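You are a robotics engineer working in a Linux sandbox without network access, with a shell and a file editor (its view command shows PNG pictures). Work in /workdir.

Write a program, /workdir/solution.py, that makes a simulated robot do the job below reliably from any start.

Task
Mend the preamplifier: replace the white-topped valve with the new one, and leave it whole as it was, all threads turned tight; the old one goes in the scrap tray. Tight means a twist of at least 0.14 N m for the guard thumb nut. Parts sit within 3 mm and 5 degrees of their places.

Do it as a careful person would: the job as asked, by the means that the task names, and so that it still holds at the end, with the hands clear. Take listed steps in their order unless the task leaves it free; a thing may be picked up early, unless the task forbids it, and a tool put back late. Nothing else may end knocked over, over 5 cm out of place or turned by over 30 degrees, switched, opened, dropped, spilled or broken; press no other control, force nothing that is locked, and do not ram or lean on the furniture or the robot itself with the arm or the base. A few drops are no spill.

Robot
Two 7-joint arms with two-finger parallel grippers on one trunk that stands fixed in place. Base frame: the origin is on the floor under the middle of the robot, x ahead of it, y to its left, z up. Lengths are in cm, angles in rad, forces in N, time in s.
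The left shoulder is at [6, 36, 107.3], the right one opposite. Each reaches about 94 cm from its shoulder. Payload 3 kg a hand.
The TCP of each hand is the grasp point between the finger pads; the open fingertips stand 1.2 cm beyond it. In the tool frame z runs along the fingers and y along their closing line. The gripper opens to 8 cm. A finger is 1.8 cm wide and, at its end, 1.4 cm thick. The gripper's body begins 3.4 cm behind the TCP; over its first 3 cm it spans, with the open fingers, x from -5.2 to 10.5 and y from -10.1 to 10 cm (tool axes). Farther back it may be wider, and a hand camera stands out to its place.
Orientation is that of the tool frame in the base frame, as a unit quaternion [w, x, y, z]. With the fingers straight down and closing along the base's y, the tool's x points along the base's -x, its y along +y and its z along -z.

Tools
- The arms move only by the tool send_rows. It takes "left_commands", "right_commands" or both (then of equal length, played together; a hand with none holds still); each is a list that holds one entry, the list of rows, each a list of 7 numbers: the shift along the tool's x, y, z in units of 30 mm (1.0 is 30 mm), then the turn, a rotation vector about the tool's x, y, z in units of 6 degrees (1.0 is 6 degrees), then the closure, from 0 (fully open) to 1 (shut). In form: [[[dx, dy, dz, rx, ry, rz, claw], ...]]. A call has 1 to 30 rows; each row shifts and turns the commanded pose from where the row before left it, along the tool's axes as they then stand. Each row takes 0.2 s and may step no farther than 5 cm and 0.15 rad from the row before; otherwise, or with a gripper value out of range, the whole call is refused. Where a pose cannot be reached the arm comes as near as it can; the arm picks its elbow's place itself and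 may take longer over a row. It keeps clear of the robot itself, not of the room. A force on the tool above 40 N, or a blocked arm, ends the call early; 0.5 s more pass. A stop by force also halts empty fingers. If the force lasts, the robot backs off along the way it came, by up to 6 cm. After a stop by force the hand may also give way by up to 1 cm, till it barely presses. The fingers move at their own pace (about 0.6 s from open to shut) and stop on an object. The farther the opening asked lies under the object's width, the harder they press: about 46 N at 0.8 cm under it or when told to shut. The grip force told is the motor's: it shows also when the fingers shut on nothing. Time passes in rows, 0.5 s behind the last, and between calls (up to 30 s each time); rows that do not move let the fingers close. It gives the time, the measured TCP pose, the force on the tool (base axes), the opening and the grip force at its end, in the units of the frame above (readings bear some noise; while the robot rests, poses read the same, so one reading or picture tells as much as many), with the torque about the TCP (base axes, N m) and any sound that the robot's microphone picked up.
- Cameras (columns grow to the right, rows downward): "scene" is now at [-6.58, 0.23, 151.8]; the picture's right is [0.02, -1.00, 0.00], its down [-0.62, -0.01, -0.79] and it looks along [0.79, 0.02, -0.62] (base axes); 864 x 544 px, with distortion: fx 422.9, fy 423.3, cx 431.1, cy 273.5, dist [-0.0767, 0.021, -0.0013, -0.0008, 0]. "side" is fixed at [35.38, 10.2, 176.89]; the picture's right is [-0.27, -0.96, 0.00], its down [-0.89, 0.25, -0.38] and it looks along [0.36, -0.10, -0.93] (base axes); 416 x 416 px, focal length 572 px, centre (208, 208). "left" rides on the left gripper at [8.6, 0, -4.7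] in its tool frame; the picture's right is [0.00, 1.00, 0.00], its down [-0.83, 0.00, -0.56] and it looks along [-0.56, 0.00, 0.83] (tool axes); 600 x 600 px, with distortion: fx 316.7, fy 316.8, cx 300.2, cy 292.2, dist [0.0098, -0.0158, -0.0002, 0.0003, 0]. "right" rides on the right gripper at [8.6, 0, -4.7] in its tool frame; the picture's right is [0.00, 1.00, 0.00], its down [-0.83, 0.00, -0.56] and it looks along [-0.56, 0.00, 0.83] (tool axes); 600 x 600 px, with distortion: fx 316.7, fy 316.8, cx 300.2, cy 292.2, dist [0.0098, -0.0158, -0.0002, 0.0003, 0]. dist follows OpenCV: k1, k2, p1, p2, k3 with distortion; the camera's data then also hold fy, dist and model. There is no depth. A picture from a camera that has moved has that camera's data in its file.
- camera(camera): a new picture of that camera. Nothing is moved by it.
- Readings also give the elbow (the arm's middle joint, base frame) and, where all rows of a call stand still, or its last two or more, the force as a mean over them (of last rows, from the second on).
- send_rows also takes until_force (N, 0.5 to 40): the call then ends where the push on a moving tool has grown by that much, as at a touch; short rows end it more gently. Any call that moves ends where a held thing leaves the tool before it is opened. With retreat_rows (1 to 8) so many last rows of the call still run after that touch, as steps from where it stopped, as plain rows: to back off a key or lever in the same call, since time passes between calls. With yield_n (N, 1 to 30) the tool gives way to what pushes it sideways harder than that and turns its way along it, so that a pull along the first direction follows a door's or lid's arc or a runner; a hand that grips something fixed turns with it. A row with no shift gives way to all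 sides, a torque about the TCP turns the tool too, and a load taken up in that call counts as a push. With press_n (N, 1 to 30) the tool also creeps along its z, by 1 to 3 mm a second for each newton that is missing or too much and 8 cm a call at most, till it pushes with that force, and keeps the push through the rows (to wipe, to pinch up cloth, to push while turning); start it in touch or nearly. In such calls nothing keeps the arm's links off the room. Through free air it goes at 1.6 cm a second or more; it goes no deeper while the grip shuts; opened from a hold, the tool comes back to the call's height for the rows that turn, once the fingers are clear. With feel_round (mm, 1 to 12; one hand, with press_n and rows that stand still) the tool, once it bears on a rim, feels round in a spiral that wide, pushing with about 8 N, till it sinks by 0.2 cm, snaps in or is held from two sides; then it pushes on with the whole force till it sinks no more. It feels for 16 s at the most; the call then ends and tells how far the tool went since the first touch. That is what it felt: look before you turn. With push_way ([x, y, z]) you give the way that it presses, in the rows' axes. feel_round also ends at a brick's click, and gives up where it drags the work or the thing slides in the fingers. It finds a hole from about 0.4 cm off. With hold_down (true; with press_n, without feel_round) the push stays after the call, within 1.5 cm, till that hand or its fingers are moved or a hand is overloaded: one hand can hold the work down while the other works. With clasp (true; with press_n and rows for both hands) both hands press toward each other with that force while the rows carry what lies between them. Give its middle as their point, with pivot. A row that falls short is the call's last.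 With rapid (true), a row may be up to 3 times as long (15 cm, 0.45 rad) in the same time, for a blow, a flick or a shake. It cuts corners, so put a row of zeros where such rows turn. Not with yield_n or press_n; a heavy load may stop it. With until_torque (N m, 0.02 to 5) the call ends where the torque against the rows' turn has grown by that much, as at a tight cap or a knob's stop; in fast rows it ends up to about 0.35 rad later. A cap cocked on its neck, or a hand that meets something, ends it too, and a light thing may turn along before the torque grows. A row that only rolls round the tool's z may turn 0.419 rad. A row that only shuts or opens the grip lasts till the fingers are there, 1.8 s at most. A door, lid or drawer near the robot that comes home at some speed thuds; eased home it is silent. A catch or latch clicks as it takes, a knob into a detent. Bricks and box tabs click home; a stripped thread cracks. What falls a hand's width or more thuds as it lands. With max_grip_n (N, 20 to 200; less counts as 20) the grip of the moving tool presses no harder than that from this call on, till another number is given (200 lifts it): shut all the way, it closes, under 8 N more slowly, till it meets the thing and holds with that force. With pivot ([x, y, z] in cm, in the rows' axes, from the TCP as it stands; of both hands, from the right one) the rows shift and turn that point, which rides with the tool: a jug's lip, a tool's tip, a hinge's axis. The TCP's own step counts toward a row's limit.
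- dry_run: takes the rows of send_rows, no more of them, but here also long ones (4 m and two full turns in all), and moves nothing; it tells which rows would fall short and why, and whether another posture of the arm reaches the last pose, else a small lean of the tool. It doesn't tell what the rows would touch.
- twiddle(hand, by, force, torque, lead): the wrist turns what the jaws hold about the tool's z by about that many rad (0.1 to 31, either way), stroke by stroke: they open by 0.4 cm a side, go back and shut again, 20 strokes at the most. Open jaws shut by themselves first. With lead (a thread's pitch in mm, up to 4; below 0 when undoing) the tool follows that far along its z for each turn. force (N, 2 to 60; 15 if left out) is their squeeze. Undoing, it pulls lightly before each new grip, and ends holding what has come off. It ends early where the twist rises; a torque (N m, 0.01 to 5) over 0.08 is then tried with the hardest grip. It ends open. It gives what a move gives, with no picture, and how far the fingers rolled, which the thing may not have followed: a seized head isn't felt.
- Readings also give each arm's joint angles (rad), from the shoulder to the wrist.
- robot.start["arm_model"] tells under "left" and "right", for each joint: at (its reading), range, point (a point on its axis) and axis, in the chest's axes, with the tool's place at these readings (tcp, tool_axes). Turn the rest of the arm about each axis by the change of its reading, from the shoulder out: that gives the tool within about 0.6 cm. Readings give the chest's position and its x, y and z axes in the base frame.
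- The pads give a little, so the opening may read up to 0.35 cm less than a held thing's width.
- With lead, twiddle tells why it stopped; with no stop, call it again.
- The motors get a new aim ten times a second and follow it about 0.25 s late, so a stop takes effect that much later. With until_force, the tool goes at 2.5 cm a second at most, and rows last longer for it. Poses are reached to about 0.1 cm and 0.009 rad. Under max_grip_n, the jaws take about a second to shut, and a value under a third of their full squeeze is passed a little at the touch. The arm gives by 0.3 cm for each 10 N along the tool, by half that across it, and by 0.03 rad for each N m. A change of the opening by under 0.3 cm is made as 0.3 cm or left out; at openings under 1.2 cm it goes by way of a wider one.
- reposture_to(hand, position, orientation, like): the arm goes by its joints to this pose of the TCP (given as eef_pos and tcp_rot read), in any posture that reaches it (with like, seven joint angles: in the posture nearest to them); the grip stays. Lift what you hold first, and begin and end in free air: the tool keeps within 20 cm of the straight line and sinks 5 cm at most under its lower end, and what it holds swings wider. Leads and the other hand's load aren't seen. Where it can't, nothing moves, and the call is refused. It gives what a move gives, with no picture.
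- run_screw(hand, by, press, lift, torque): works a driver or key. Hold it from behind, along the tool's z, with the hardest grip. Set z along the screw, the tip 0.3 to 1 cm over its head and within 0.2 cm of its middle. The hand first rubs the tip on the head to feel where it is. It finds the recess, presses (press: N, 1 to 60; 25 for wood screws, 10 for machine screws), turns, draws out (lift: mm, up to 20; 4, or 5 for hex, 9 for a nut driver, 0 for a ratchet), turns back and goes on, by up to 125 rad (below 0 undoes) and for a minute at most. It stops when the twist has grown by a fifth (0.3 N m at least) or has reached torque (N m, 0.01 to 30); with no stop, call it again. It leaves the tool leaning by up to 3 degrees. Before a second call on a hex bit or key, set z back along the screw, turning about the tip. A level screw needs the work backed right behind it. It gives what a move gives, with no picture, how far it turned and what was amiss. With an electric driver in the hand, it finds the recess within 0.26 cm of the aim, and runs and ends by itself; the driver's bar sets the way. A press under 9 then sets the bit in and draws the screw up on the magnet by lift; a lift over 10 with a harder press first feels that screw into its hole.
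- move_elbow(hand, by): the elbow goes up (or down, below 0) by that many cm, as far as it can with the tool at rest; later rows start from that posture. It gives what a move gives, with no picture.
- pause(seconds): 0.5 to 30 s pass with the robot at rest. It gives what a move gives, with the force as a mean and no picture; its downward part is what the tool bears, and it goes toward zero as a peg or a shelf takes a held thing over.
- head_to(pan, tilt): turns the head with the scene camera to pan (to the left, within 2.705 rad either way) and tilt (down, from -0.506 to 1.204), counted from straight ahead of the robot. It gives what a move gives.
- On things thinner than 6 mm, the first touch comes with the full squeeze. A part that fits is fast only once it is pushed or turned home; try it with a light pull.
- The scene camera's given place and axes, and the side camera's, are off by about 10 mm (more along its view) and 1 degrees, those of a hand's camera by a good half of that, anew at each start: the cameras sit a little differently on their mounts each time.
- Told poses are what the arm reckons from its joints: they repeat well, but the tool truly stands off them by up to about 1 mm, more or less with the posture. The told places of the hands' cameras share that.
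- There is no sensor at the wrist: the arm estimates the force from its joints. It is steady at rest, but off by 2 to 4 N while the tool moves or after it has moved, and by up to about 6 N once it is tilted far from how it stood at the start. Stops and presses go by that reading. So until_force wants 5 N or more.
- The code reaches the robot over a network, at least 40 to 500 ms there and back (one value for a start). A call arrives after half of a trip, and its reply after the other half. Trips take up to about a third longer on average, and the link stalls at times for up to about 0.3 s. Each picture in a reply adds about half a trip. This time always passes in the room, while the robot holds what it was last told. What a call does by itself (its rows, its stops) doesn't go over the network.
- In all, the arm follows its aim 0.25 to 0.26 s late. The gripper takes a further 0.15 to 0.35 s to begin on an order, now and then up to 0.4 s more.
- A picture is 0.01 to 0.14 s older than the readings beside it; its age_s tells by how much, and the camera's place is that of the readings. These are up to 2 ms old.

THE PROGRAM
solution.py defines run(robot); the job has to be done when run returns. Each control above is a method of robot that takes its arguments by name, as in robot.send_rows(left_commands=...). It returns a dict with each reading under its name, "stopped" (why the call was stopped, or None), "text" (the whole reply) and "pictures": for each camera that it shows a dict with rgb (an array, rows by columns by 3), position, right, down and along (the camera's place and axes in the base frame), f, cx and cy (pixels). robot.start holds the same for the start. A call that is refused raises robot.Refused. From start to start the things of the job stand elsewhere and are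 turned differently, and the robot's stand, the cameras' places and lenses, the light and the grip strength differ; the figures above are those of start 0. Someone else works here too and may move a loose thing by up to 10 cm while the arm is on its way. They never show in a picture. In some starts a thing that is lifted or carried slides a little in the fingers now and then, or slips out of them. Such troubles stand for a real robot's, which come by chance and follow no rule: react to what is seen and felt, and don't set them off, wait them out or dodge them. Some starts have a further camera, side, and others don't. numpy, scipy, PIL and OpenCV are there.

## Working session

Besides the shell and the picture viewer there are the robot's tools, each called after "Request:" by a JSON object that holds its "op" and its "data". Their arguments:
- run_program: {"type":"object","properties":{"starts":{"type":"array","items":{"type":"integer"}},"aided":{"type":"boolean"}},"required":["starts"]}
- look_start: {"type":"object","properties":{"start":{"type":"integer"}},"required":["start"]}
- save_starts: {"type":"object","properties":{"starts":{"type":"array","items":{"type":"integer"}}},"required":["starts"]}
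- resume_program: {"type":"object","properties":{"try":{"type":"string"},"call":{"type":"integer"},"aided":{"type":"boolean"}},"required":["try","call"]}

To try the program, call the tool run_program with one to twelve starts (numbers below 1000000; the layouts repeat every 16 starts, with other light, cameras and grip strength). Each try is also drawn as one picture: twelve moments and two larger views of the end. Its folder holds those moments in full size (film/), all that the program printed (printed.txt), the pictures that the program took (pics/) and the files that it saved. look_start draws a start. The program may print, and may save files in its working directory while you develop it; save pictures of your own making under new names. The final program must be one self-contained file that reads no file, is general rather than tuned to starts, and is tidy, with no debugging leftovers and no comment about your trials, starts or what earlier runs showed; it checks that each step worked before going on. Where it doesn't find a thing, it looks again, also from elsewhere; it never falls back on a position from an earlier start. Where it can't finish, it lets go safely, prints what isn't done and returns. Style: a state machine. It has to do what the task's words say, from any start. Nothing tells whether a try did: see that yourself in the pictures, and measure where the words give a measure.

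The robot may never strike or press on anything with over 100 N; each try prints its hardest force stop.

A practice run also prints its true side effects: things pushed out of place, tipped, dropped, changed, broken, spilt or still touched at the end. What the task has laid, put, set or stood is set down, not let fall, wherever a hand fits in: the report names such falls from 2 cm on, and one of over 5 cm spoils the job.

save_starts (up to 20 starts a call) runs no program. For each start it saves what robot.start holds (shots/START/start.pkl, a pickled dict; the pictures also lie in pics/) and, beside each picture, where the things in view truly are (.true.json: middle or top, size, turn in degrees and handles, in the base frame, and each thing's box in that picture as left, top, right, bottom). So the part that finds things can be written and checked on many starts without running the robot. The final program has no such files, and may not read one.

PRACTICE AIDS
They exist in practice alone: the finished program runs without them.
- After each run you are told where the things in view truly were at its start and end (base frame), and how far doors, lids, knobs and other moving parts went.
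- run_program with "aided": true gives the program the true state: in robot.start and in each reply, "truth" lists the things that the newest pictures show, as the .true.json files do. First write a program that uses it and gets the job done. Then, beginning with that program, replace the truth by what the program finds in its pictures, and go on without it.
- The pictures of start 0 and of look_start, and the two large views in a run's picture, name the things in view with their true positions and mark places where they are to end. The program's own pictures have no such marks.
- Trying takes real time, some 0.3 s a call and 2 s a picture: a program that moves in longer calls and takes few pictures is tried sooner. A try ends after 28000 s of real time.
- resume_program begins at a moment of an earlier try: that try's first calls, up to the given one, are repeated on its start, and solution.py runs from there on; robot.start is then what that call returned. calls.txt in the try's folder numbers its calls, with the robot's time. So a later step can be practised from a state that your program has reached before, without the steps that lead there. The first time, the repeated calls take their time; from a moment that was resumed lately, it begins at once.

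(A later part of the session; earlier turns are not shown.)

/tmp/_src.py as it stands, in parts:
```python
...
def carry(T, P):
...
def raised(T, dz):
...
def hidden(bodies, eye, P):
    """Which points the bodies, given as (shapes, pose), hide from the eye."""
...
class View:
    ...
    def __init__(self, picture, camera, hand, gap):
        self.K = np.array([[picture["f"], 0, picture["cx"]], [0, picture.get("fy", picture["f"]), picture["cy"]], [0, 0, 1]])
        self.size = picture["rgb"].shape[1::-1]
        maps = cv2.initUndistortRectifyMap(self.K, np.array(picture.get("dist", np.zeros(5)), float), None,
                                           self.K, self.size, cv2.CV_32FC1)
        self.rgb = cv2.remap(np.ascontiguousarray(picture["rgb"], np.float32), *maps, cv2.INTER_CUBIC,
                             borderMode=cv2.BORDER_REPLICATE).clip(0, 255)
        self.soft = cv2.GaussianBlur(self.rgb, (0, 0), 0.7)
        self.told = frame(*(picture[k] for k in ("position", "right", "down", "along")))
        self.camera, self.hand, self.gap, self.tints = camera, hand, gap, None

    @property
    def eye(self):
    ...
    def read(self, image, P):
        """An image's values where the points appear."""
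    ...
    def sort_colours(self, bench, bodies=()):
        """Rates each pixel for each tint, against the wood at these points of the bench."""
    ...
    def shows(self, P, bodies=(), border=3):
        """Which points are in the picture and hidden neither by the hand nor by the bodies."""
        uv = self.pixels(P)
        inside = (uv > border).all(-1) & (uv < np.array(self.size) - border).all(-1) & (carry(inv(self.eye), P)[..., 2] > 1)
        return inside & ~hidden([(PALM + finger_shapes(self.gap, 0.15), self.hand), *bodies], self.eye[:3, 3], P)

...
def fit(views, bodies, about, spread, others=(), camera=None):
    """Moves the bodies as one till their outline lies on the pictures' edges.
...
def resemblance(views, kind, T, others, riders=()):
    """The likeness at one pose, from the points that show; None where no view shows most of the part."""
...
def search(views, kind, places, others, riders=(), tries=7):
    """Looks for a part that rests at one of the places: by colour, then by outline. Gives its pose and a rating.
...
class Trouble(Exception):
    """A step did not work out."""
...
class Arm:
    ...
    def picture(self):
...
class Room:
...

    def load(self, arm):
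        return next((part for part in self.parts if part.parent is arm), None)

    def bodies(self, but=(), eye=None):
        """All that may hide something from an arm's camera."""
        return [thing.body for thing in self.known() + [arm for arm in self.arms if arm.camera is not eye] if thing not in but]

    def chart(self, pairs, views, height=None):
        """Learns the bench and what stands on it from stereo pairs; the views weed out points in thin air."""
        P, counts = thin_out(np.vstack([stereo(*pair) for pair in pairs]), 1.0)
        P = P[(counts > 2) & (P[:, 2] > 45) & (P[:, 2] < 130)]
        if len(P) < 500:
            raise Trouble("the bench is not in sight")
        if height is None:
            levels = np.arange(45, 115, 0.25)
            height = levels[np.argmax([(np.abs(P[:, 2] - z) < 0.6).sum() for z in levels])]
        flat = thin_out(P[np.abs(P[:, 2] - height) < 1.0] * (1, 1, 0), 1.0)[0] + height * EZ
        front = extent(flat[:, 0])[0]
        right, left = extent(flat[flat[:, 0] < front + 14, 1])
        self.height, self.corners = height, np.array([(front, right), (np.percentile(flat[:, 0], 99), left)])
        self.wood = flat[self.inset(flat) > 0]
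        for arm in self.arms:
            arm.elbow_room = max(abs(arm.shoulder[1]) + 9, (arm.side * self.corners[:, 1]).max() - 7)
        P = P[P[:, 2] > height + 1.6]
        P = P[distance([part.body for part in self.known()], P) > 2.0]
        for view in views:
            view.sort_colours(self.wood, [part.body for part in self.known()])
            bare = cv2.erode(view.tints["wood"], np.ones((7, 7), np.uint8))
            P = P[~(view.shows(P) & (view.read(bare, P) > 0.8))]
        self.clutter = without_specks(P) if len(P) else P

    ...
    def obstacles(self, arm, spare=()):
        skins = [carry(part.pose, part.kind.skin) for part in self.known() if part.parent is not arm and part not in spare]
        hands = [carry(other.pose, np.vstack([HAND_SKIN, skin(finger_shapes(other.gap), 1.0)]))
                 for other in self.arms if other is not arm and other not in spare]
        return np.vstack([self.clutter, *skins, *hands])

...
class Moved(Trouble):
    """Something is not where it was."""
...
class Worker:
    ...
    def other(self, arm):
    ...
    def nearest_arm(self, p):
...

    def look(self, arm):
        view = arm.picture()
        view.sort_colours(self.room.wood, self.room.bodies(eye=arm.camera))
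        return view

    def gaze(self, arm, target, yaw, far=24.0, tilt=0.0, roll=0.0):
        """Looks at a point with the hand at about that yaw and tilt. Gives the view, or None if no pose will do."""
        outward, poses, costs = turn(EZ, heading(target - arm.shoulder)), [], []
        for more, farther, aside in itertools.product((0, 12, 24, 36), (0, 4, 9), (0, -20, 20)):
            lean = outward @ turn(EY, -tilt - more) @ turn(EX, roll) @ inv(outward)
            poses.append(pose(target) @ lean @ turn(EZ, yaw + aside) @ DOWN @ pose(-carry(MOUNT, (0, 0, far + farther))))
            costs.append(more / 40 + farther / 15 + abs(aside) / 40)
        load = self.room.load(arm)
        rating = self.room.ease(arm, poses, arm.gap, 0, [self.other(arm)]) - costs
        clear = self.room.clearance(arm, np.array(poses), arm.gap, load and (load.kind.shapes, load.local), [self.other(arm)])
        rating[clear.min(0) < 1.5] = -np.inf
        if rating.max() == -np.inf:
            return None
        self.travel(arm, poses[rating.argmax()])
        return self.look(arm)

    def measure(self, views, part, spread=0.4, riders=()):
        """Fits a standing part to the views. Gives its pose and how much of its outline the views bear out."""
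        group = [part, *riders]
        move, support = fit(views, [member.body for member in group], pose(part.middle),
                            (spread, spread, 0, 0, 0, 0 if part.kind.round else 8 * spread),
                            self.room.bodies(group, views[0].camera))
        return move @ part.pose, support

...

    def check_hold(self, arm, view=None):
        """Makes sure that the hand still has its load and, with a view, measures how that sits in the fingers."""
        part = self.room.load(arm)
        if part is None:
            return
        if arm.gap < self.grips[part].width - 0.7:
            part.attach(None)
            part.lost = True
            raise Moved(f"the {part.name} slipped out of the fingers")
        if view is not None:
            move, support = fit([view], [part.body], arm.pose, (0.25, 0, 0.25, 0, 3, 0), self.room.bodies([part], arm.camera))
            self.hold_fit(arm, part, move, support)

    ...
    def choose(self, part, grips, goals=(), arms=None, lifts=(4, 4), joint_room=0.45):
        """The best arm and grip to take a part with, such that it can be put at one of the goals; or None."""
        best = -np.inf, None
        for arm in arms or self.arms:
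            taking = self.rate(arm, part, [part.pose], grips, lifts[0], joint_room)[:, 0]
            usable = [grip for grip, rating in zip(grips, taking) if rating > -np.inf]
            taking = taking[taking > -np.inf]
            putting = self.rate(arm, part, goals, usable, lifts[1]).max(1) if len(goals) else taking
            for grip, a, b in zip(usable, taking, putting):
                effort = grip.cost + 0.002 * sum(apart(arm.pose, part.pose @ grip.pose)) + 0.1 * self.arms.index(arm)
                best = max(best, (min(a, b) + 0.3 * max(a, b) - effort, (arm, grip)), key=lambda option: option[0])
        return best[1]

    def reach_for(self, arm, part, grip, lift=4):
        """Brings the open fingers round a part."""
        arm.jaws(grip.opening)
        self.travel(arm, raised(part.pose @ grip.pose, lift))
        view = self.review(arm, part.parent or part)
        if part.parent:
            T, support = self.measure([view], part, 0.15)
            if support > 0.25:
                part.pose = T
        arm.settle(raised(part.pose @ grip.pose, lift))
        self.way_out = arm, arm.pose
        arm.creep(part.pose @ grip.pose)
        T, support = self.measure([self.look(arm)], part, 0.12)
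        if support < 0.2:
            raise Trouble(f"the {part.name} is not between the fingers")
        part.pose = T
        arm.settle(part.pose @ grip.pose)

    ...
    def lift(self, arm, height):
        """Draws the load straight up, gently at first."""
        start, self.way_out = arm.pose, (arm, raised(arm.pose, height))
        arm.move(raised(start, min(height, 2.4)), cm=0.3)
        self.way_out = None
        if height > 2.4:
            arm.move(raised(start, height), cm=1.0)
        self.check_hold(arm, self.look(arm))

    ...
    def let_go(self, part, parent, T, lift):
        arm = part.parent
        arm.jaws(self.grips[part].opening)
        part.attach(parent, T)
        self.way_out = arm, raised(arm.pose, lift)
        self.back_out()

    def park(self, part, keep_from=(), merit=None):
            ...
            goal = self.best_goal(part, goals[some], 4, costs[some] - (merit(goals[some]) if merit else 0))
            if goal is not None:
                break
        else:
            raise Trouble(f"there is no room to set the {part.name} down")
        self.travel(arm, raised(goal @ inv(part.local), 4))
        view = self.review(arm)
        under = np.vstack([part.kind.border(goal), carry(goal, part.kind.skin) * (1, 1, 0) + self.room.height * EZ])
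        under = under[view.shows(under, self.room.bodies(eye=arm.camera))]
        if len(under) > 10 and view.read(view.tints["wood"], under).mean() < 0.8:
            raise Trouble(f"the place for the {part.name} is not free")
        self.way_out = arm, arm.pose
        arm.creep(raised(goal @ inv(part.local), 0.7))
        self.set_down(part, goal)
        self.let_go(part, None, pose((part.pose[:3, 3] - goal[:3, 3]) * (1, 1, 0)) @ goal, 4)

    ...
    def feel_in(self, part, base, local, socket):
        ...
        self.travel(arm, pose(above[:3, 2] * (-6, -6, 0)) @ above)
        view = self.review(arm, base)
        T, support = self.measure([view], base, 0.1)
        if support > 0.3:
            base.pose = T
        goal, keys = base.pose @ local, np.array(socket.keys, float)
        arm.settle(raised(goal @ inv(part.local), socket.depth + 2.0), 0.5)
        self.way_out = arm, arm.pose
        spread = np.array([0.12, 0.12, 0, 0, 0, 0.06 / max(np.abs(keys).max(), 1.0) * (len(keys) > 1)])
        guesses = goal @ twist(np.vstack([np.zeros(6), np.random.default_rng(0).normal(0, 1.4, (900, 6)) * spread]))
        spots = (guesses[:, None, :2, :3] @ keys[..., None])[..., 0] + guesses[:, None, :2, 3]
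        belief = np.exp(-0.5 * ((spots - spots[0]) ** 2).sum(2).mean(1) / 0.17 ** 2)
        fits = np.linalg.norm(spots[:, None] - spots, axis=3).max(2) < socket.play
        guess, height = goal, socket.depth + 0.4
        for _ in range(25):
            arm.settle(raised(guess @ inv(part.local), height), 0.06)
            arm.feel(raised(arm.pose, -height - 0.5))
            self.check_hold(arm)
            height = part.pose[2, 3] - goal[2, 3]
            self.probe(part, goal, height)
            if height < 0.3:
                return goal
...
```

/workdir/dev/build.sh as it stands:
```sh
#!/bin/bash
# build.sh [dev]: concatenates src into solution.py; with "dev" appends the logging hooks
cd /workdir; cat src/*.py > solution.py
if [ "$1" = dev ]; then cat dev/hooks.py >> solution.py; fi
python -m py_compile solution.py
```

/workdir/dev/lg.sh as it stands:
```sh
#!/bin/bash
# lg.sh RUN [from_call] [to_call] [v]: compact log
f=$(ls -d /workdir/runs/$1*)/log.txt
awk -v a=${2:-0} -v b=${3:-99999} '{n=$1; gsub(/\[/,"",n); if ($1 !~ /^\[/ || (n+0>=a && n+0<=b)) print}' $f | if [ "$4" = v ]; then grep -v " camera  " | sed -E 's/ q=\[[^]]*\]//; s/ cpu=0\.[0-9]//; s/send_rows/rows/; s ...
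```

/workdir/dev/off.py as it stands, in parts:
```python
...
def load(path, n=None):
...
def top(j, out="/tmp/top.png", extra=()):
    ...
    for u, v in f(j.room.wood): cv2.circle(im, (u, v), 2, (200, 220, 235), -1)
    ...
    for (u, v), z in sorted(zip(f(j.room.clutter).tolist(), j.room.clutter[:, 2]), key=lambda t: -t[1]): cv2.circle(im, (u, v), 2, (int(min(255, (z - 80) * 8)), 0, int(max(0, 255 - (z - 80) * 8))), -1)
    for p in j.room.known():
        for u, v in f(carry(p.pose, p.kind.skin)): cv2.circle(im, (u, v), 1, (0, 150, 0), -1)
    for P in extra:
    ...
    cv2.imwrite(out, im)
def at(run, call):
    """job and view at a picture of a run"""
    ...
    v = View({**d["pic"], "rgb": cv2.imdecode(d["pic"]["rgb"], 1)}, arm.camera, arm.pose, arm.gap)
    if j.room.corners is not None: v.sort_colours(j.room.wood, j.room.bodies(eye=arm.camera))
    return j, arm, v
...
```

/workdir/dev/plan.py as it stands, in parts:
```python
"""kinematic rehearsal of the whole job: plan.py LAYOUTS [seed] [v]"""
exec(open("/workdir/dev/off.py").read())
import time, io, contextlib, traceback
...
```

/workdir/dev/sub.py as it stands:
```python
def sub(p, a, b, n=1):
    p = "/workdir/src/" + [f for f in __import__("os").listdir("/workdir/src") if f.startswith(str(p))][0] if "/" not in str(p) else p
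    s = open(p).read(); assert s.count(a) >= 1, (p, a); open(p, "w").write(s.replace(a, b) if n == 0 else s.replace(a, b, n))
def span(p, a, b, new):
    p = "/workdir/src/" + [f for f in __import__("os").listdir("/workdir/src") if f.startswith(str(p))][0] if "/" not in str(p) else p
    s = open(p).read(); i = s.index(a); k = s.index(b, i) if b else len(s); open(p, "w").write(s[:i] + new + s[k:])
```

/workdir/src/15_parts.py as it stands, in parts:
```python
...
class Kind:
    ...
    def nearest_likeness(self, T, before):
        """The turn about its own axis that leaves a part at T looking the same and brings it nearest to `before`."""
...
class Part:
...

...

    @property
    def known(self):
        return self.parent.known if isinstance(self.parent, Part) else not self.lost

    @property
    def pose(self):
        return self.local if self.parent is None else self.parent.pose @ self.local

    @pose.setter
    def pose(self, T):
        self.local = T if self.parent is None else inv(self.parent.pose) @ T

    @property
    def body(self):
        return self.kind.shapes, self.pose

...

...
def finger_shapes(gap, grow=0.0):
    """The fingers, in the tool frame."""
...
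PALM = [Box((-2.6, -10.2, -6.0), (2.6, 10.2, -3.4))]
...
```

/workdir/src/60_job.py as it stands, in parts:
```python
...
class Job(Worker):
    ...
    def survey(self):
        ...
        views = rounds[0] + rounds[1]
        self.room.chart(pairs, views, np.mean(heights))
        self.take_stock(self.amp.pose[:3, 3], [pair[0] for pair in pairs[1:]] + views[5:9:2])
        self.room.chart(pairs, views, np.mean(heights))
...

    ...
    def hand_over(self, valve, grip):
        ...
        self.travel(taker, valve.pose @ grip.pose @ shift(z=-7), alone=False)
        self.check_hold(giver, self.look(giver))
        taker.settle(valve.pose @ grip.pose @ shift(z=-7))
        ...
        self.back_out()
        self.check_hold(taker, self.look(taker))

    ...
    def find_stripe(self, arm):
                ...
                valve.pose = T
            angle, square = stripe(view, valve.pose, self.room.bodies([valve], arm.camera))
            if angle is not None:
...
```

```bash
cd /workdir; cat > /tmp/e.py <<'E'
exec(open("dev/sub.py").read())
sub(20, '''        self.camera, self.hand, self.gap, self.tints = camera, hand, gap, None
''', '''        self.camera, self.hand, self.gap, self.tints = camera, hand, gap, None
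        self.masks = [(PALM + finger_shapes(gap, 0.15), hand)]
''')
sub(20, '''hidden neither by the hand nor by the bodies."""''', '''hidden neither by the masks (hands and their loads) nor by the bodies."""''')
sub(20, '''hidden([(PALM + finger_shapes(self.gap, 0.15), self.hand), *bodies], self.eye''', '''hidden([*self.masks, *bodies], self.eye''')
span(40, "    def known(self):", "    def chart(", '''    def load(self, arm):
        return next((part for part in self.parts if part.parent is arm), None)

    def bodies(self, but=()):
        """The parts that are known to stand somewhere."""
        return [part.body for part in self.parts if part.known and part.parent not in self.arms and part not in but]

''')
sub(40, "[part.body for part in self.known()]", "self.bodies()", 0)
sub(40, '''        skins = [carry(part.pose, part.kind.skin) for part in self.known() if part.parent is not arm and part not in spare]
''', '''        skins = [carry(part.pose, part.kind.skin) for part in self.parts
                 if part.placed and part.parent is not arm and part not in spare]
''')
sub(15, '''    @property
    def known(self):
        return self.parent.known if isinstance(self.parent, Part) else not self.lost
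''', '''    @property
    def base(self):
        """The lowest of the parts that it rides on, or itself."""
        return self.parent.base if isinstance(self.parent, Part) else self

    @property
    def placed(self):
        """Whether it has been seen anywhere yet."""
        return self.base.local is not None

    @property
    def known(self):
        return not self.base.lost
''')
span(50, "    def look(self, arm):", "    def gaze(", '''    def look(self, arm):
        """Takes a picture; it also shows how the hand's load sits in the fingers."""
        view = arm.picture()
        view.masks.append(self.other(arm).body)
        self.check_hold(arm, view)
        view.masks += [part.body for part in self.room.parts if part.parent in self.arms]
        view.sort_colours(self.room.wood, self.room.bodies())
        return view

''')
span(50, "    def measure(", "    def check_hold(", '''    def measure(self, views, part, spread=0.4, riders=(), rise=0.0):
        """Fits a standing part to the views. Gives its pose and how much of its outline the views bear out.

        `rise` allows for the camera's height being off, which would throw a close view out sideways.
        """
        group = [part, *riders]
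        move, support = fit(views, [member.body for member in group], pose(part.middle),
                            (spread, spread, rise, 0, 0, 0 if part.kind.round else 8 * spread), self.room.bodies(group))
        return raised(move @ part.pose, -move[2, 3]), support

    def confirm(self, views, part, wanted=False):
        """Whether a part is still where it was; None if the views can't tell."""
        riders = self.riders(part)
        alike = resemblance(views, part.kind, part.pose, self.room.bodies([part, *riders]), [rider.body for rider in riders])
        if alike is None and not wanted:
            return None
        T, support = self.measure(views, part, riders=riders)
        if support * max(0.8 if alike is None else alike, 0.25) ** 0.5 > 0.28:
            part.pose = T
            return True
        return None if not wanted and alike > 0.35 else False

    def seek(self, views, part, radius=None):
        """Searches the views for a part, within `radius` of where it was or all over the bench."""
        places, riders = self.room.places(0.5), self.riders(part)
        if radius:
            places = places[np.linalg.norm((places - part.middle)[:, :2], axis=1) < radius]
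        T, rating = search(views, part.kind, places, self.room.bodies([part, *riders]),
                           [(rider.kind.shapes, rider.local) for rider in riders])
        part.lost = rating < 0.38
        if not part.lost:
            part.pose = T @ part.kind.nearest_likeness(T, part.local)
        return not part.lost

    def review(self, arm, wanted=None):
        """Takes a picture and brings all that it shows close by up to date."""
        view, moved = self.look(arm), []
        for part in self.room.parts:
            if part.parent is None and part.known and (part is wanted or np.linalg.norm(part.middle - view.eye[:3, 3]) < 35):
                before = part.middle
                if self.confirm([view], part, part is wanted) is False:
                    self.seek([view], part, 14)
                if part.lost or np.linalg.norm(part.middle - before) > 1.0:
                    moved.append(part.name)
        if moved:
            raise Moved(f"not where it was: the {', the '.join(moved)}")
        return view

    def take_stock(self, centre, views=()):
        """Looks the bench over till every loose part is accounted for, or all the ways to look are used up."""
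        loose, views = [part for part in self.room.parts if part.parent is None], list(views)
        for yaw in (0, 50, -50):
            for dy in (22, -22) if yaw or not views else ():
                lost = [part.middle for part in loose if part.lost and part.placed]
                target = centre + (0, dy, 0) if not (yaw and lost) else lost[0] * (1, 1, 0) + (0, dy / 4, self.room.height)
                arm = self.nearest_arm(target + (0, dy / 2, 0))
                views.append(self.gaze(arm, target, yaw * arm.side, 32, 10))
            views = [view for view in views if view]
            for part in loose:
                if views and not part.lost and self.confirm(views, part) is False:
                    part.lost = True
            for part in loose:
                if views and part.lost and not (part.placed and self.seek(views, part, 18)):
                    self.seek(views, part)
            if not any(part.lost for part in loose):
                break

    def need(self, *parts):
        missing = [part.base.name for part in parts if not part.known]
        if missing:
            raise Trouble(f"not to be found: the {', the '.join(missing)}")

''')
sub(50, "(0.25, 0, 0.25, 0, 3, 0), self.room.bodies([part], arm.camera))", "(0.25, 0, 0.25, 0, 3, 0), self.room.bodies())")
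sub(50, "self.room.bodies(eye=arm.camera))]", "self.room.bodies())]")
sub(60, "self.room.bodies([valve], arm.camera))", "self.room.bodies([valve]))")
sub(50, "        self.check_hold(arm, self.look(arm))", "        self.look(arm)")
sub(60, "self.check_hold(giver, self.look(giver))", "self.look(giver)")
sub(60, "self.check_hold(taker, self.look(taker))", "self.look(taker)")
sub(50, "T, support = self.measure([self.look(arm)], part, 0.12)", "T, support = self.measure([view, self.look(arm)], part, 0.12, rise=0.1)")
sub(50, '''        best = -np.inf, None
''', '''        self.need(part)
        best = -np.inf, None
''')
sub(50, '''        arm = part.parent
        above =''', '''        self.need(base)
        arm = part.parent
        above =''')
sub(50, "0.06 / max(np.abs(keys).max(), 1.0)", "0.04 / max(np.abs(keys).max(), 1.0)")
sub(50, "np.random.default_rng(0).normal(0, 1.4, (900, 6))", "np.random.default_rng(0).normal(0, 1.7, (1500, 6))")
sub(50, "belief = np.exp(-0.5 * ((spots - spots[0]) ** 2).sum(2).mean(1) / 0.17 ** 2)", "belief = 1 / (1 + ((spots - spots[0]) ** 2).sum(2).mean(1) / 0.2 ** 2)")
sub(50, "for _ in range(25):", "for _ in range(40):")
sub(60, '''        self.room.chart(pairs, views, np.mean(heights))
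        return''', '''        self.need(*self.room.parts)
        self.room.chart(pairs, views, np.mean(heights))
        return''')
sub("dev/off.py", '''    if j.room.corners is not None: v.sort_colours(j.room.wood, j.room.bodies(eye=arm.camera))''', '''    v.masks.append(j.other(arm).body)
    if masked: v.masks += [p.body for p in j.room.parts if p.parent in j.arms]
    if j.room.corners is not None: v.sort_colours(j.room.wood, j.room.bodies())''')
sub("dev/off.py", "def at(run, call):", "def at(run, call, masked=True):")
sub("dev/off.py", "for p in j.room.known():", "for p in [p for p in j.room.parts if p.placed]:")
E
python /tmp/e.py; dev/build.sh dev
```

```text
(no output)
```

Request:
{"op": "run_program", "data": {"starts": [3,0], "aided": true}}

```text
start 3: the program ran to its end; ended at 1534 s after 318 calls; force stops 0; side effects: none; picture: runs/027_start3/film.png
truly, at the start (base frame, cm): guard plate middle [76.1, 15.0, 93.9], turned -90.0 degrees; valve middle [74.5, 40.7, 81.5], turned -75.0 degrees; valve shield middle [76.1, 15.0, 88.8], turned -90.0 degrees; guard thumb nut middle [76.1, 20.6, 95.1], turned -90.0 degrees; guard thumb nut middle [76.1, 9.4, 95.1], turned -90.0 degrees; white-topped valve middle [76.1, 15.0, 88.7], turned -90.0 degrees; scrap tray top [80.2, -20.0, 80.4], turned -61.0 degrees; scrap tray middle [80.2, -20.0, 81.2], turned -61.0 degrees; pencil middle [97.3, -13.4, 88.9], turned -29.0 degrees
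truly, at the end (base frame, cm): guard plate middle [76.1, 15.2, 93.9], turned -90.0 degrees; valve middle [76.0, 15.1, 88.7], turned -89.0 degrees; valve shield middle [76.0, 15.1, 88.9], turned -91.0 degrees; guard thumb nut middle [76.0, 20.7, 95.1], turned 141.0 degrees; guard thumb nut middle [76.0, 9.5, 95.1], turned 43.0 degrees; white-topped valve middle [81.0, -19.7, 81.9], turned -145.0 degrees; scrap tray top [81.0, -19.7, 80.4], turned -59.0 degrees
truly, parts that move: top sideboard drawer slides from 0 (shut) to 308 (open) mm: 0 at the start, 0 to 0 on the way, 0 at the end; left sideboard door turns from 0 (shut) to 108 (open) degrees: 0 at the start, 0 to 0 on the way, 0 at the end
Trying to tighten the thumb nuts: the left arm was stopped: its elbow has no room
Trying to tighten the thumb nuts: the left nut does not come tight
The preamplifier is mended.

start 0: the program ran to its end; ended at 1855 s after 530 calls; force stops 0; side effects: none; picture: runs/027_start0/film.png
truly, at the start (base frame, cm): guard plate middle [76.1, 5.0, 93.9], turned -90.0 degrees; valve middle [73.6, 22.3, 81.5], turned 145.0 degrees; valve shield middle [76.1, 5.0, 88.8], turned -90.0 degrees; guard thumb nut middle [76.1, 10.6, 95.1], turned -90.0 degrees; guard thumb nut middle [76.1, -0.6, 95.1], turned -90.0 degrees; white-topped valve middle [76.1, 5.0, 88.7], turned -90.0 degrees; scrap tray top [77.2, -16.3, 80.4], turned -98.0 degrees; valve holder middle [78.5, 18.8, 81.0], turned -71.0 degrees; scrap tray middle [77.2, -16.3, 81.2], turned -98.0 degrees; fern middle [93.0, 43.0, 91.9], turned -90.0 degrees
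truly, at the end (base frame, cm): guard plate middle [75.9, 5.0, 93.9], turned -91.0 degrees; valve middle [75.9, 5.0, 88.7], turned -91.0 degrees; valve shield middle [75.9, 5.0, 88.9], turned -92.0 degrees; guard thumb nut middle [76.0, 10.6, 95.1], turned -23.0 degrees; guard thumb nut middle [75.8, -0.6, 95.1], turned 44.0 degrees; white-topped valve middle [77.2, -16.5, 81.9], turned 172.0 degrees; scrap tray top [77.1, -16.3, 80.4], turned -98.0 degrees
truly, parts that move: top sideboard drawer slides from 0 (shut) to 308 (open) mm: 0 at the start, 0 to 0 on the way, 0 at the end; left sideboard door turns from 0 (shut) to 108 (open) degrees: 0 at the start, 0 to 0 on the way, 0 at the end
Trying to fit the new valve: not where it was: the shield
Trying to fit the new valve: not where it was: the shield
Trying to fit the new valve: not where it was: the shield
Trying to fit the new valve: the new valve does not go into its place
Trying to tighten the thumb nuts: the right nut does not come tight
The preamplifier is mended.
```

```bash
cd /workdir; for r in 027_start3 027_start0; do ls -l --time-style=full-iso runs/$r/state_* | awk '{print $7, $9}' | cut -c1-8,19-; grep STATE runs/$r/log.txt | tr '\n' ' '; echo; grep -o "cpu=[0-9.]*" runs/$r/log.txt | cut -d= -f2 | paste -sd+ | bc; done; ls runs/027_start3 | grep -v pkl; dev/lg.sh 027_start3 | grep -v "^.* measure \(left\|right\) nut.*80\. \]" | cut -c1-170 | head -120
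```

```text
01:16:18 runs/027_start3/state_0000.pkl
01:17:13 runs/027_start3/state_0034.pkl
01:17:49 runs/027_start3/state_0052.pkl
01:27:21 runs/027_start3/state_0093.pkl
01:27:45 runs/027_start3/state_0108.pkl
01:28:10 runs/027_start3/state_0123.pkl
01:29:02 runs/027_start3/state_0149.pkl
01:30:05 runs/027_start3/state_0182.pkl
01:30:56 runs/027_start3/state_0204.pkl
01:31:54 runs/027_start3/state_0236.pkl
01:36:48 runs/027_start3/state_0271.pkl
01:43:52 runs/027_start3/state_0307.pkl
01:46:25 runs/027_start3/state_0316.pkl
[0 0s] STATE SURVEY [34 54s] STATE STAND_VALVE [52 98s] STATE UNDO_NUTS [93 560s] STATE LIFT_PLATE [108 588s] STATE LIFT_SHIELD [123 616s] STATE SCRAP_VALVE [149 668s] STATE FIT_VALVE [182 732s] STATE FIT_SHIELD [204 782s] STATE FIT_PLATE [236 829s] STATE TIGHTEN_NUTS [271 1044s] STATE TIGHTEN_NUTS [307 1408s] STATE TIGHTEN_NUTS [316 1530s] STATE INSPECT 
01:16:18 runs/027_start0/state_0000.pkl
01:17:11 runs/027_start0/state_0034.pkl
01:17:53 runs/027_start0/state_0053.pkl
01:26:57 runs/027_start0/state_0095.pkl
01:27:22 runs/027_start0/state_0111.pkl
01:27:49 runs/027_start0/state_0126.pkl
01:28:38 runs/027_start0/state_0152.pkl
01:29:13 runs/027_start0/state_0178.pkl
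01:29:44 runs/027_start0/state_0203.pkl
01:30:17 runs/027_start0/state_0229.pkl
01:34:52 runs/027_start0/state_0389.pkl
01:35:55 runs/027_start0/state_0421.pkl
01:36:33 runs/027_start0/state_0440.pkl
01:37:03 runs/027_start0/state_0456.pkl
01:44:30 runs/027_start0/state_0488.pkl
01:52:18 runs/027_start0/state_0528.pkl
[0 0s] STATE SURVEY [34 51s] STATE STAND_VALVE [53 101s] STATE UNDO_NUTS [95 548s] STATE LIFT_PLATE [111 580s] STATE LIFT_SHIELD [126 608s] STATE SCRAP_VALVE [152 658s] STATE FIT_VALVE [178 699s] STATE FIT_VALVE [203 736s] STATE FIT_VALVE [229 776s] STATE FIT_VALVE [389 974s] STATE FIT_VALVE [421 1025s] STATE FIT_SHIELD [440 1061s] STATE FIT_PLATE [456 1088s] STATE TIGHTEN_NUTS [488 1472s] STATE TIGHTEN_NUTS [528 1850s] STATE INSPECT 
calls.txt
film
film.png
log.txt
pics
printed.txt
solution.py
[0 0s] STATE SURVEY
[5 6s] seek preamplifier True [75.04 15.74 81. ] 
[19 29s] calibrated n=9 amp [76.18 15.06 80.09] 0.09 fix [-0.44 -0.21 1.2 ] [-0.35 -0.27 -0.5 ] ERR [0.08 0.06 0.07] yaw 0.1/-90.0 tilt 0.0/0
[34 54s] calibrated n=7 amp [76.22 15. 79.97] -0.16 fix [ 0.43 -0.27 -0.78] [ 0.2 -0.36 -0.28] ERR [ 0.12 -0. -0.05] yaw -0.2/-90.0 tilt 0.0/0
[34 54s] calibrated n=7 amp [76.2 14.99 80.03] -0.14 fix [ 0.44 -0.23 -0.84] [ 0.22 -0.39 -0.28] ERR [ 0.1 -0.01 0.01] yaw -0.1/-90.0 tilt 0.0/0
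[34 54s] calibrated n=9 amp [76.18 15.06 80.03] 0.10 fix [-0.44 -0.24 1.25] [-0.32 -0.27 -0.5 ] ERR [0.08 0.06 0.01] yaw 0.1/-90.0 tilt 0.0/0
[34 54s] measure preamplifier sup=0.65 d=[-0. -0. 0.] at [76.18 15.06 80.03] 0.09 
[34 54s] seek scrap tray True [ 80.35 -20.03 80.03] ERR [ 0.15 -0.03 0.03] yaw 118.4/-61.0 tilt 0.0/0
[34 54s] seek holder True [84.04 28.8 80.03] ERR [0.04 0.1 0.03] yaw 97.6/-83.0 tilt 0.0/0
[34 54s] seek new valve True [78.03 42.9 81.75] ERR [0.05 0.03 0.08] yaw 31.9/-75.0 tilt 92.4/93
[34 54s] STATE STAND_VALVE
[34 54s] choose new valve ('left', array([-0.2 , 0. , 5.94]), array([ 0.98, 0. , -0.21]))
[38 73s] measure new valve sup=0.45 d=[-0.11 -0.14 -0. ] at [77.92 42.76 81.75] 31.65 ERR [-0.07 -0.09 0.08] yaw 31.7/-75.0 tilt 92.4/93
[41 77s] measure new valve sup=0.60 d=[-0.02 -0.03 0. ] at [77.9 42.74 81.75] 31.29 ERR [-0.1 -0.09 0.08] yaw 31.3/-75.0 tilt 92.4/93
[45 83s] hold new valve sup=0.52 move=[ 0.11 0. -0.01] -2.0 belief ERR [ 0.1 -0.09 -0.13] yaw 37.2/-76.0 tilt 92.4/93 fit ERR [ 0.18 -0.09 -0.2 ] yaw 34.6/-76.0 tilt 94.4
[47 89s] hold new valve sup=0.71 move=[-0.14 0. 0.01] -1.8 belief ERR [ 0.15 -0.06 -0.17] yaw -52.7/120.0 tilt 0.4/1 fit ERR [-0.01 -0.06 -0.21] yaw -52.7/120.0 tilt 1.4/
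[47 89s] measure preamplifier sup=0.60 d=[-0.13 0. 0. ] at [76.05 15.06 80.03] -0.08 
[47 89s] measure holder sup=0.87 d=[-0.08 0.02 0. ] at [83.96 28.82 80.03] 97.71 ERR [-0.04 0.12 0.03] yaw 97.7/-83.0 tilt 0.0/0
[47 89s] measure holder sup=0.89 d=[-0. -0. 0.] at [83.96 28.82 80.03] 97.71 ERR [-0.04 0.12 0.03] yaw 97.7/-83.0 tilt 0.0/0
[50 95s] probe new valve off=[-0.03 0.09 0.17] yaw=-0.04
[50 95s] let go new valve [83.93 28.9 80.8 ] [83.96 28.82 80.63]
[52 98s] STATE UNDO_NUTS
[52 98s] choose left nut ('left', array([0. , 0. , 1.45]), array([ 0., 0., -1.]))
[56 115s] measure preamplifier sup=0.72 d=[ 0.16 -0.01 -0. ] at [76.21 15.05 80.03] 0.25 
[56 115s] measure holder sup=0.74 d=[-0. -0.01 0. ] at [83.95 28.8 80.03] 98.84 ERR [0.05 0.1 0.03] yaw 98.8/-83.0 tilt 0.0/0
[56 115s] measure left nut sup=0.80 d=[-0.01 -0. 0. ] at [76.17 20.65 94.43] 0.25 ERR [0.07 0.05 0.08] yaw 0.3/-90.0 tilt 0.0/0
[59 119s] measure left nut sup=0.79 d=[-0.02 -0.01 0. ] at [76.16 20.64 94.43] 0.25 ERR [0.06 0.04 0.08] yaw 0.3/-90.0 tilt 0.0/0
[67 320s] hold left nut sup=0.57 move=[-0.07 0. 0.04] 1.6 belief ERR [-0.06 0.03 -0.08] yaw -99.9/166.0 tilt 2.0/4 fit ERR [-0.1 0.03 -0.04] yaw -99.9/166.0 tilt 3.6/4
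[69 324s] hold left nut sup=0.80 move=[-0.1 -0. 0.09] 1.8 belief ERR [-0.03 0.01 -0.07] yaw -99.7/166.0 tilt 0.1/2 fit ERR [-0.11 0.01 0.02] yaw -99.7/166.0 tilt 1.9/2
[71 329s] let go left nut [76.39 37.04 80.13] [76.39 37.04 80.03]
[73 332s] choose right nut ('left', array([0. , 0. , 1.45]), array([ 0., 0., -1.]))
[76 337s] measure preamplifier sup=0.75 d=[-0.05 -0.01 -0. ] at [76.16 15.05 80.03] 0.14 
[76 337s] measure right nut sup=0.81 d=[-0. -0.01 0. ] at [76.17 9.44 94.43] 0.14 ERR [0.07 0.04 0.08] yaw 0.1/-90.0 tilt 0.0/0
[78 340s] measure right nut sup=0.75 d=[-0.01 -0.01 0. ] at [76.17 9.42 94.43] 0.14 ERR [0.07 0.02 0.08] yaw 0.1/-90.0 tilt 0.0/0
[87 548s] hold right nut sup=0.56 move=[ 0.05 -0. 0.12] -0.1 belief ERR [-0.09 -0.02 -0.19] yaw 29.8/126.0 tilt 0.3/1 fit ERR [-0.04 -0.02 -0.07] yaw 29.8/126.0 tilt 0.1/
[89 552s] hold right nut sup=0.77 move=[-0.04 0. 0.14] -0.2 belief ERR [-0.07 -0.03 -0.21] yaw -15.1/81.0 tilt 0.4/0 fit ERR [-0.12 -0.03 -0.07] yaw -15.1/81.0 tilt 0.3/0
[91 557s] let go right nut [74.35 -3.04 80.16] [74.35 -3.04 80.03]
[93 560s] STATE LIFT_PLATE
[93 560s] choose guard plate ('left', array([0. , 0. , 1.35]), array([ 0., 0., -1.]))
[96 566s] measure preamplifier sup=0.66 d=[ 0.02 -0. 0. ] at [76.17 15.04 80.03] 0.20 
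[96 566s] measure guard plate sup=0.78 d=[-0. -0. -0.] at [76.17 15.04 93.45] 0.19 ERR [0.07 0.04 0.04] yaw 0.2/-90.0 tilt 0.0/0
[98 569s] measure guard plate sup=0.75 d=[-0. -0. 0.] at [76.17 15.04 93.45] 0.19 ERR [0.07 0.04 0.04] yaw 0.2/-90.0 tilt 0.0/0
[102 575s] hold guard plate sup=0.53 move=[ 0.02 0. -0.08] 0.5 belief ERR [ 0.09 -0.02 -0.05] yaw 0.2/-90.0 tilt 0.1/0 fit ERR [ 0.12 -0.02 -0.13] yaw 0.2/-90.0 tilt 0.5/
[104 581s] hold guard plate sup=0.47 move=[-0.05 0. -0.06] 0.2 belief ERR [ 0.07 0. -0.08] yaw 89.9/0.0 tilt 0.3/1 fit ERR [ 0.02 0. -0.14] yaw 89.9/0.0 tilt 0.2/1
[104 581s] measure left nut sup=0.89 d=[ 0.05 -0.01 0. ] at [76.44 37.03 80.03] -99.89 ERR [0.04 0.03 0.08] yaw -99.9/166.0 tilt 0.0/0
[106 586s] let go guard plate [76.37 44.98 80.07] [76.37 44.98 80.03]
[108 588s] STATE LIFT_SHIELD
[108 588s] choose shield ('left', array([0., 0., 8.]), array([ 0., 0., -1.]))
[111 594s] measure preamplifier sup=0.56 d=[-0.01 -0.01 0. ] at [76.17 15.04 80.03] 0.27 
[111 594s] measure holder sup=0.66 d=[0.02 0.22 0. ] at [83.97 29.02 80.03] 98.39 ERR [0.07 0.32 0.03] yaw 98.4/-83.0 tilt 0.0/0
[111 594s] measure shield sup=0.51 d=[-0.03 -0.01 0. ] at [76.14 15.03 84.48] 0.27 ERR [0.04 0.03 0.01] yaw 0.3/-90.0 tilt 0.0/0
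[113 597s] measure shield sup=0.44 d=[0.06 0.07 0. ] at [76.19 15.1 84.48] 0.27 ERR [0.09 0.1 0.01] yaw 0.3/-90.0 tilt 0.0/0
[115 602s] NOTE heard: pop
[117 604s] hold shield sup=0.69 move=[ 0.16 -0. -0.04] -0.6 belief ERR [-0.13 0.02 -0.11] yaw 0.3/-90.0 tilt 0.0/0 fit ERR [-0.01 0.02 -0.16] yaw 0.3/-90.0 tilt 0.6/0
[119 609s] hold shield sup=0.46 move=[ 0.11 -0. -0.03] -0.9 belief ERR [-0.15 0. -0.1 ] yaw 0.3/-90.0 tilt 0.0/0 fit ERR [-0.11 0. -0.14] yaw 0.3/-90.0 tilt 0.9/0
[119 609s] measure holder sup=0.53 d=[-0.07 -0.2 -0. ] at [83.91 28.83 80.03] 98.83 ERR [0.01 0.13 0.03] yaw 98.8/-83.0 tilt 0.0/0
[121 614s] let go shield [74.41 29.02 80.09] [74.41 29.02 80.03]
[123 616s] STATE SCRAP_VALVE
[123 616s] choose old valve ('left', array([0. , 0. , 6.1]), array([ 0., 0., -1.]))
[126 620s] measure preamplifier sup=0.53 d=[ 0.06 -0. 0. ] at [76.23 15.04 80.03] 0.32 
[126 620s] measure holder sup=0.65 d=[0.05 0.06 0. ] at [83.96 28.89 80.03] 97.98 ERR [0.06 0.19 0.03] yaw 98.0/-83.0 tilt 0.0/0
[126 620s] measure old valve sup=0.57 d=[0.09 0.07 0. ] at [76.32 15.11 84.63] 0.32 ERR [0.22 0.11 0.03] yaw 0.3/-90.0 tilt 0.0/0
[128 624s] measure old valve sup=0.54 d=[-0. 0.03 0. ] at [76.32 15.14 84.63] 0.32 ERR [0.22 0.14 0.03] yaw 0.3/-90.0 tilt 0.0/0
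[130 627s] NOTE heard: pop
[133 631s] hold old valve sup=0.55 move=[ 0.25 -0. 0.03] -0.6 belief ERR [-0.27 -0.06 -0.04] yaw 0.1/-90.0 tilt 0.1/0 fit ERR [-0.04 -0.06 -0.01] yaw 0.1/-90.0 tilt 0.7/0
[137 644s] hold old valve sup=0.66 move=[ 0.3 -0. -0.17] 1.8 belief ERR [-0.2 0.03 0.01] yaw 90.4/136.0 tilt 34.8/35 fit ERR [ 0.16 0.03 -0.16] yaw 90.4/136.0 tilt 33.0/3
[142 653s] hold old valve sup=0.62 move=[0.2 0. 0.04] -0.7 belief ERR [-0.06 0.03 -0.26] yaw 90.5/136.0 tilt 34.8/35 fit ERR [ 0.13 0.03 -0.23] yaw 90.5/136.0 tilt 34.2/3
[145 660s] hold old valve sup=0.33 move=[0.07 0. 0.12] 0.4 belief ERR [-0.06 -0. -0.25] yaw -63.3/-138.0 tilt 102.0/102 fit ERR [ 0.01 -0. -0.12] yaw -63.3/-138.0 tilt 10
[145 660s] measure scrap tray sup=0.43 d=[-0.17 0.3 -0. ] at [ 80.18 -19.73 80.03] 118.49 ERR [-0.02 0.27 0.03] yaw 118.5/-61.0 tilt 0.0/0
[145 660s] measure right nut sup=0.87 d=[ 0.13 -0.04 0. ] at [74.47 -3.08 80.03] -15.16 ERR [0.17 0.02 0.08] yaw -15.2/81.0 tilt 0.0/0
[147 665s] let go old valve [ 82.08 -23.27 83.81] None
[149 668s] STATE FIT_VALVE
[153 676s] measure holder sup=0.58 d=[ 0.05 -0.13 0. ] at [84.01 28.76 80.03] 97.50 ERR [0.11 0.06 0.03] yaw 97.5/-83.0 tilt 0.0/0
[153 676s] measure left nut sup=0.53 d=[-0.04 0.02 0. ] at [76.4 37.05 80.03] -99.89 ERR [-0. 0.05 0.08] yaw -99.9/166.0 tilt 0.0/0
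[153 676s] measure new valve sup=0.48 d=[0.06 0.03 0. ] at [84.06 28.8 80.63] -52.50 ERR [ 0.16 -0. 0.03] yaw -52.5/120.0 tilt 0.0/0
[156 680s] measure holder sup=0.53 d=[-0.08 -0.02 -0. ] at [83.93 28.74 80.03] 97.57 ERR [0.03 0.04 0.03] yaw 97.6/-83.0 tilt 0.0/0
[156 680s] measure shield sup=0.48 d=[-0.07 -0.05 0. ] at [74.35 28.97 80.03] 0.26 ERR [0.05 0.07 0.06] yaw 0.3/-90.0 tilt 0.0/0
[156 680s] measure guard plate sup=0.87 d=[0.06 0.05 0. ] at [76.43 45.03 80.03] 90.53 ERR [0.03 0.03 0.02] yaw 90.5/0.0 tilt 0.0/0
[156 680s] measure left nut sup=0.81 d=[-0. -0.04 0. ] at [76.4 37.01 80.03] -99.89 ERR [-0. 0.01 0.08] yaw -99.9/166.0 tilt 0.0/0
[156 680s] measure new valve sup=0.57 d=[-0.07 0.03 0. ] at [83.92 28.8 80.63] -52.43 ERR [ 0.02 -0. 0.03] yaw -52.4/120.0 tilt 0.0/0
[159 686s] measure holder sup=0.55 d=[ 0.09 -0.13 -0. ] at [84.02 28.61 80.03] 97.51 ERR [ 0.12 -0.09 0.03] yaw 97.5/-83.0 tilt 0.0/0
[159 686s] measure left nut sup=0.36 d=[ 0.04 -0.01 0. ] at [76.43 37.01 80.03] -99.89 ERR [0.03 0.01 0.08] yaw -99.9/166.0 tilt 0.0/0
[159 686s] measure new valve sup=0.63 d=[0.02 0.03 0. ] at [84.03 28.69 80.63] -52.49 ERR [ 0.13 -0.11 0.03] yaw -52.5/120.0 tilt 0.0/0
[162 690s] measure holder sup=0.49 d=[-0.1 0.18 0. ] at [83.92 28.79 80.03] 97.21 ERR [0.02 0.09 0.03] yaw 97.2/-83.0 tilt 0.0/0
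[162 690s] measure left nut sup=0.67 d=[0. 0.01 0. ] at [76.44 37.02 80.03] -99.89 ERR [0.04 0.02 0.08] yaw -99.9/166.0 tilt 0.0/0
[162 690s] measure new valve sup=0.51 d=[0. 0.03 0. ] at [83.93 28.9 80.63] -52.79 ERR [0.03 0.1 0.03] yaw -52.8/120.0 tilt 0.0/0
[165 692s] measure holder sup=0.57 d=[ 0.08 -0.01 0. ] at [84.01 28.78 80.03] 97.59 ERR [0.11 0.08 0.03] yaw 97.6/-83.0 tilt 0.0/0
[165 692s] measure left nut sup=0.81 d=[ 0.04 -0.01 0. ] at [76.48 37.01 80.03] -99.89 ERR [0.08 0.01 0.08] yaw -99.9/166.0 tilt 0.0/0
[165 692s] measure new valve sup=0.58 d=[-0.04 0.01 0. ] at [83.97 28.91 80.63] -151.29 ERR [0.07 0.11 0.03] yaw -151.3/120.0 tilt 0.0/0
[165 692s] stripe True ERR [0.07 0.11 0.03] yaw -150.6/120.0 tilt 0.0/0
[165 692s] choose new valve ('left', array([0. , 0. , 6.1]), array([ 0., 0., -1.]))
[168 699s] measure holder sup=0.55 d=[-0.06 -0.03 0. ] at [83.94 28.75 80.03] 97.65 ERR [0.04 0.05 0.03] yaw 97.6/-83.0 tilt 0.0/0
[168 699s] measure left nut sup=0.52 d=[-0.09 0.02 0. ] at [76.39 37.03 80.03] -99.89 ERR [-0.01 0.03 0.08] yaw -99.9/166.0 tilt 0.0/0
[168 699s] measure new valve sup=0.56 d=[-0.02 -0.05 0. ] at [83.89 28.83 80.63] -150.58 ERR [-0.01 0.03 0.03] yaw -150.6/120.0 tilt 0.0/0
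[170 702s] measure new valve sup=0.55 d=[-0.02 -0.01 0. ] at [83.87 28.82 80.63] -150.58 ERR [-0.03 0.02 0.03] yaw -150.6/120.0 tilt 0.0/0
[174 708s] hold new valve sup=0.59 move=[ 0.08 -0. -0.12] -1.0 belief ERR [ 0.02 0.06 -0.01] yaw -150.4/120.0 tilt 0.3/1 fit ERR [ 0.08 0.06 -0.13] yaw -150.4/120.0 tilt 
[177 721s] hold new valve sup=0.33 move=[-0.12 0. 0.07] -0.9 belief ERR [ 0.06 -0.03 -0.07] yaw 0.2/-89.0 tilt 0.2/0 fit ERR [-0.09 -0.03 -0. ] yaw 0.2/-89.0 tilt 1.0/0
[177 721s] measure preamplifier sup=0.61 d=[-0.03 0.02 0. ] at [76.19 15.05 80.03] 0.22 
[177 721s] measure holder sup=0.83 d=[-0.01 0.03 0. ] at [83.94 28.78 80.03] 97.60 ERR [0.04 0.08 0.03] yaw 97.6/-83.0 tilt 0.0/0
[177 721s] measure shield sup=0.63 d=[0. 0.1 0. ] at [74.35 29.07 80.03] 0.26 ERR [0.05 0.17 0.06] yaw 0.3/-90.0 tilt 0.0/0
[177 721s] measure left nut sup=0.87 d=[ 0.04 -0.06 0. ] at [76.42 36.98 80.03] -99.89 ERR [ 0.02 -0.02 0.08] yaw -99.9/166.0 tilt 0.0/0
[177 721s] measure preamplifier sup=0.62 d=[-0. 0. 0.] at [76.19 15.05 80.03] 0.22 
[179 726s] probe new valve off=[-0.03 -0.04 0.15] yaw=0.16
[180 728s] NOTE heard: snap
[180 728s] let go new valve [76.19 14.95 84.62] [76.19 15.05 84.63]
[182 732s] STATE FIT_SHIELD
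[182 732s] choose shield ('left', array([0., 0., 8.]), array([ 0., 0., -1.]))
[186 748s] measure holder sup=0.92 d=[ 0.01 -0.02 0. ] at [83.95 28.75 80.03] 97.47 ERR [0.05 0.05 0.03] yaw 97.5/-83.0 tilt 0.0/0
[186 748s] measure shield sup=0.30 d=[ 0.04 -0.12 0. ] at [74.38 28.95 80.03] 0.26 ERR [0.08 0.05 0.06] yaw 0.3/-90.0 tilt 0.0/0
[186 748s] measure guard plate sup=0.88 d=[-0. -0. 0.] at [76.43 45.02 80.03] 90.47 ERR [0.03 0.02 0.02] yaw 90.5/0.0 tilt 0.0/0
[189 752s] measure shield sup=0.38 d=[-0.07 -0.14 0. ] at [74.31 28.81 80.03] 0.26 ERR [ 0.01 -0.09 0.06] yaw 0.3/-90.0 tilt 0.0/0
[194 759s] hold shield sup=0.42 move=[-0.15 0. -0.07] -0.7 belief ERR [0.04 0. 0.02] yaw 0.1/-90.0 tilt 0.4/0 fit ERR [-0.16 0. -0.06] yaw 0.1/-90.0 tilt 0.8/0
[196 763s] hold shield sup=0.60 move=[-0.09 0. -0.09] -0.6 belief ERR [ 0.09 -0.02 -0.07] yaw 0.1/-90.0 tilt 0.1/0 fit ERR [-0.04 -0.02 -0.16] yaw 0.1/-90.0 tilt 0.6/0
[196 763s] measure preamplifier sup=0.66 d=[-0.01 -0.02 0. ] at [76.18 15.03 80.03] 0.26 
[196 763s] measure preamplifier sup=0.60 d=[-0. 0. 0.] at [76.18 15.04 80.03] 0.25 
[199 774s] probe shield off=[0.07 0.06 1.45] yaw=-0.15
[202 779s] probe shield off=[-0.07 -0.03 0.07] yaw=0.32
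[202 779s] let go shield [76.11 15. 84.55] [76.18 15.04 84.48]
[204 782s] STATE FIT_PLATE
[204 782s] choose guard plate ('left', array([0. , 0. , 1.35]), array([ 0., 0., -1.]))bash: bc: command not found
bash: bc: command not found
```

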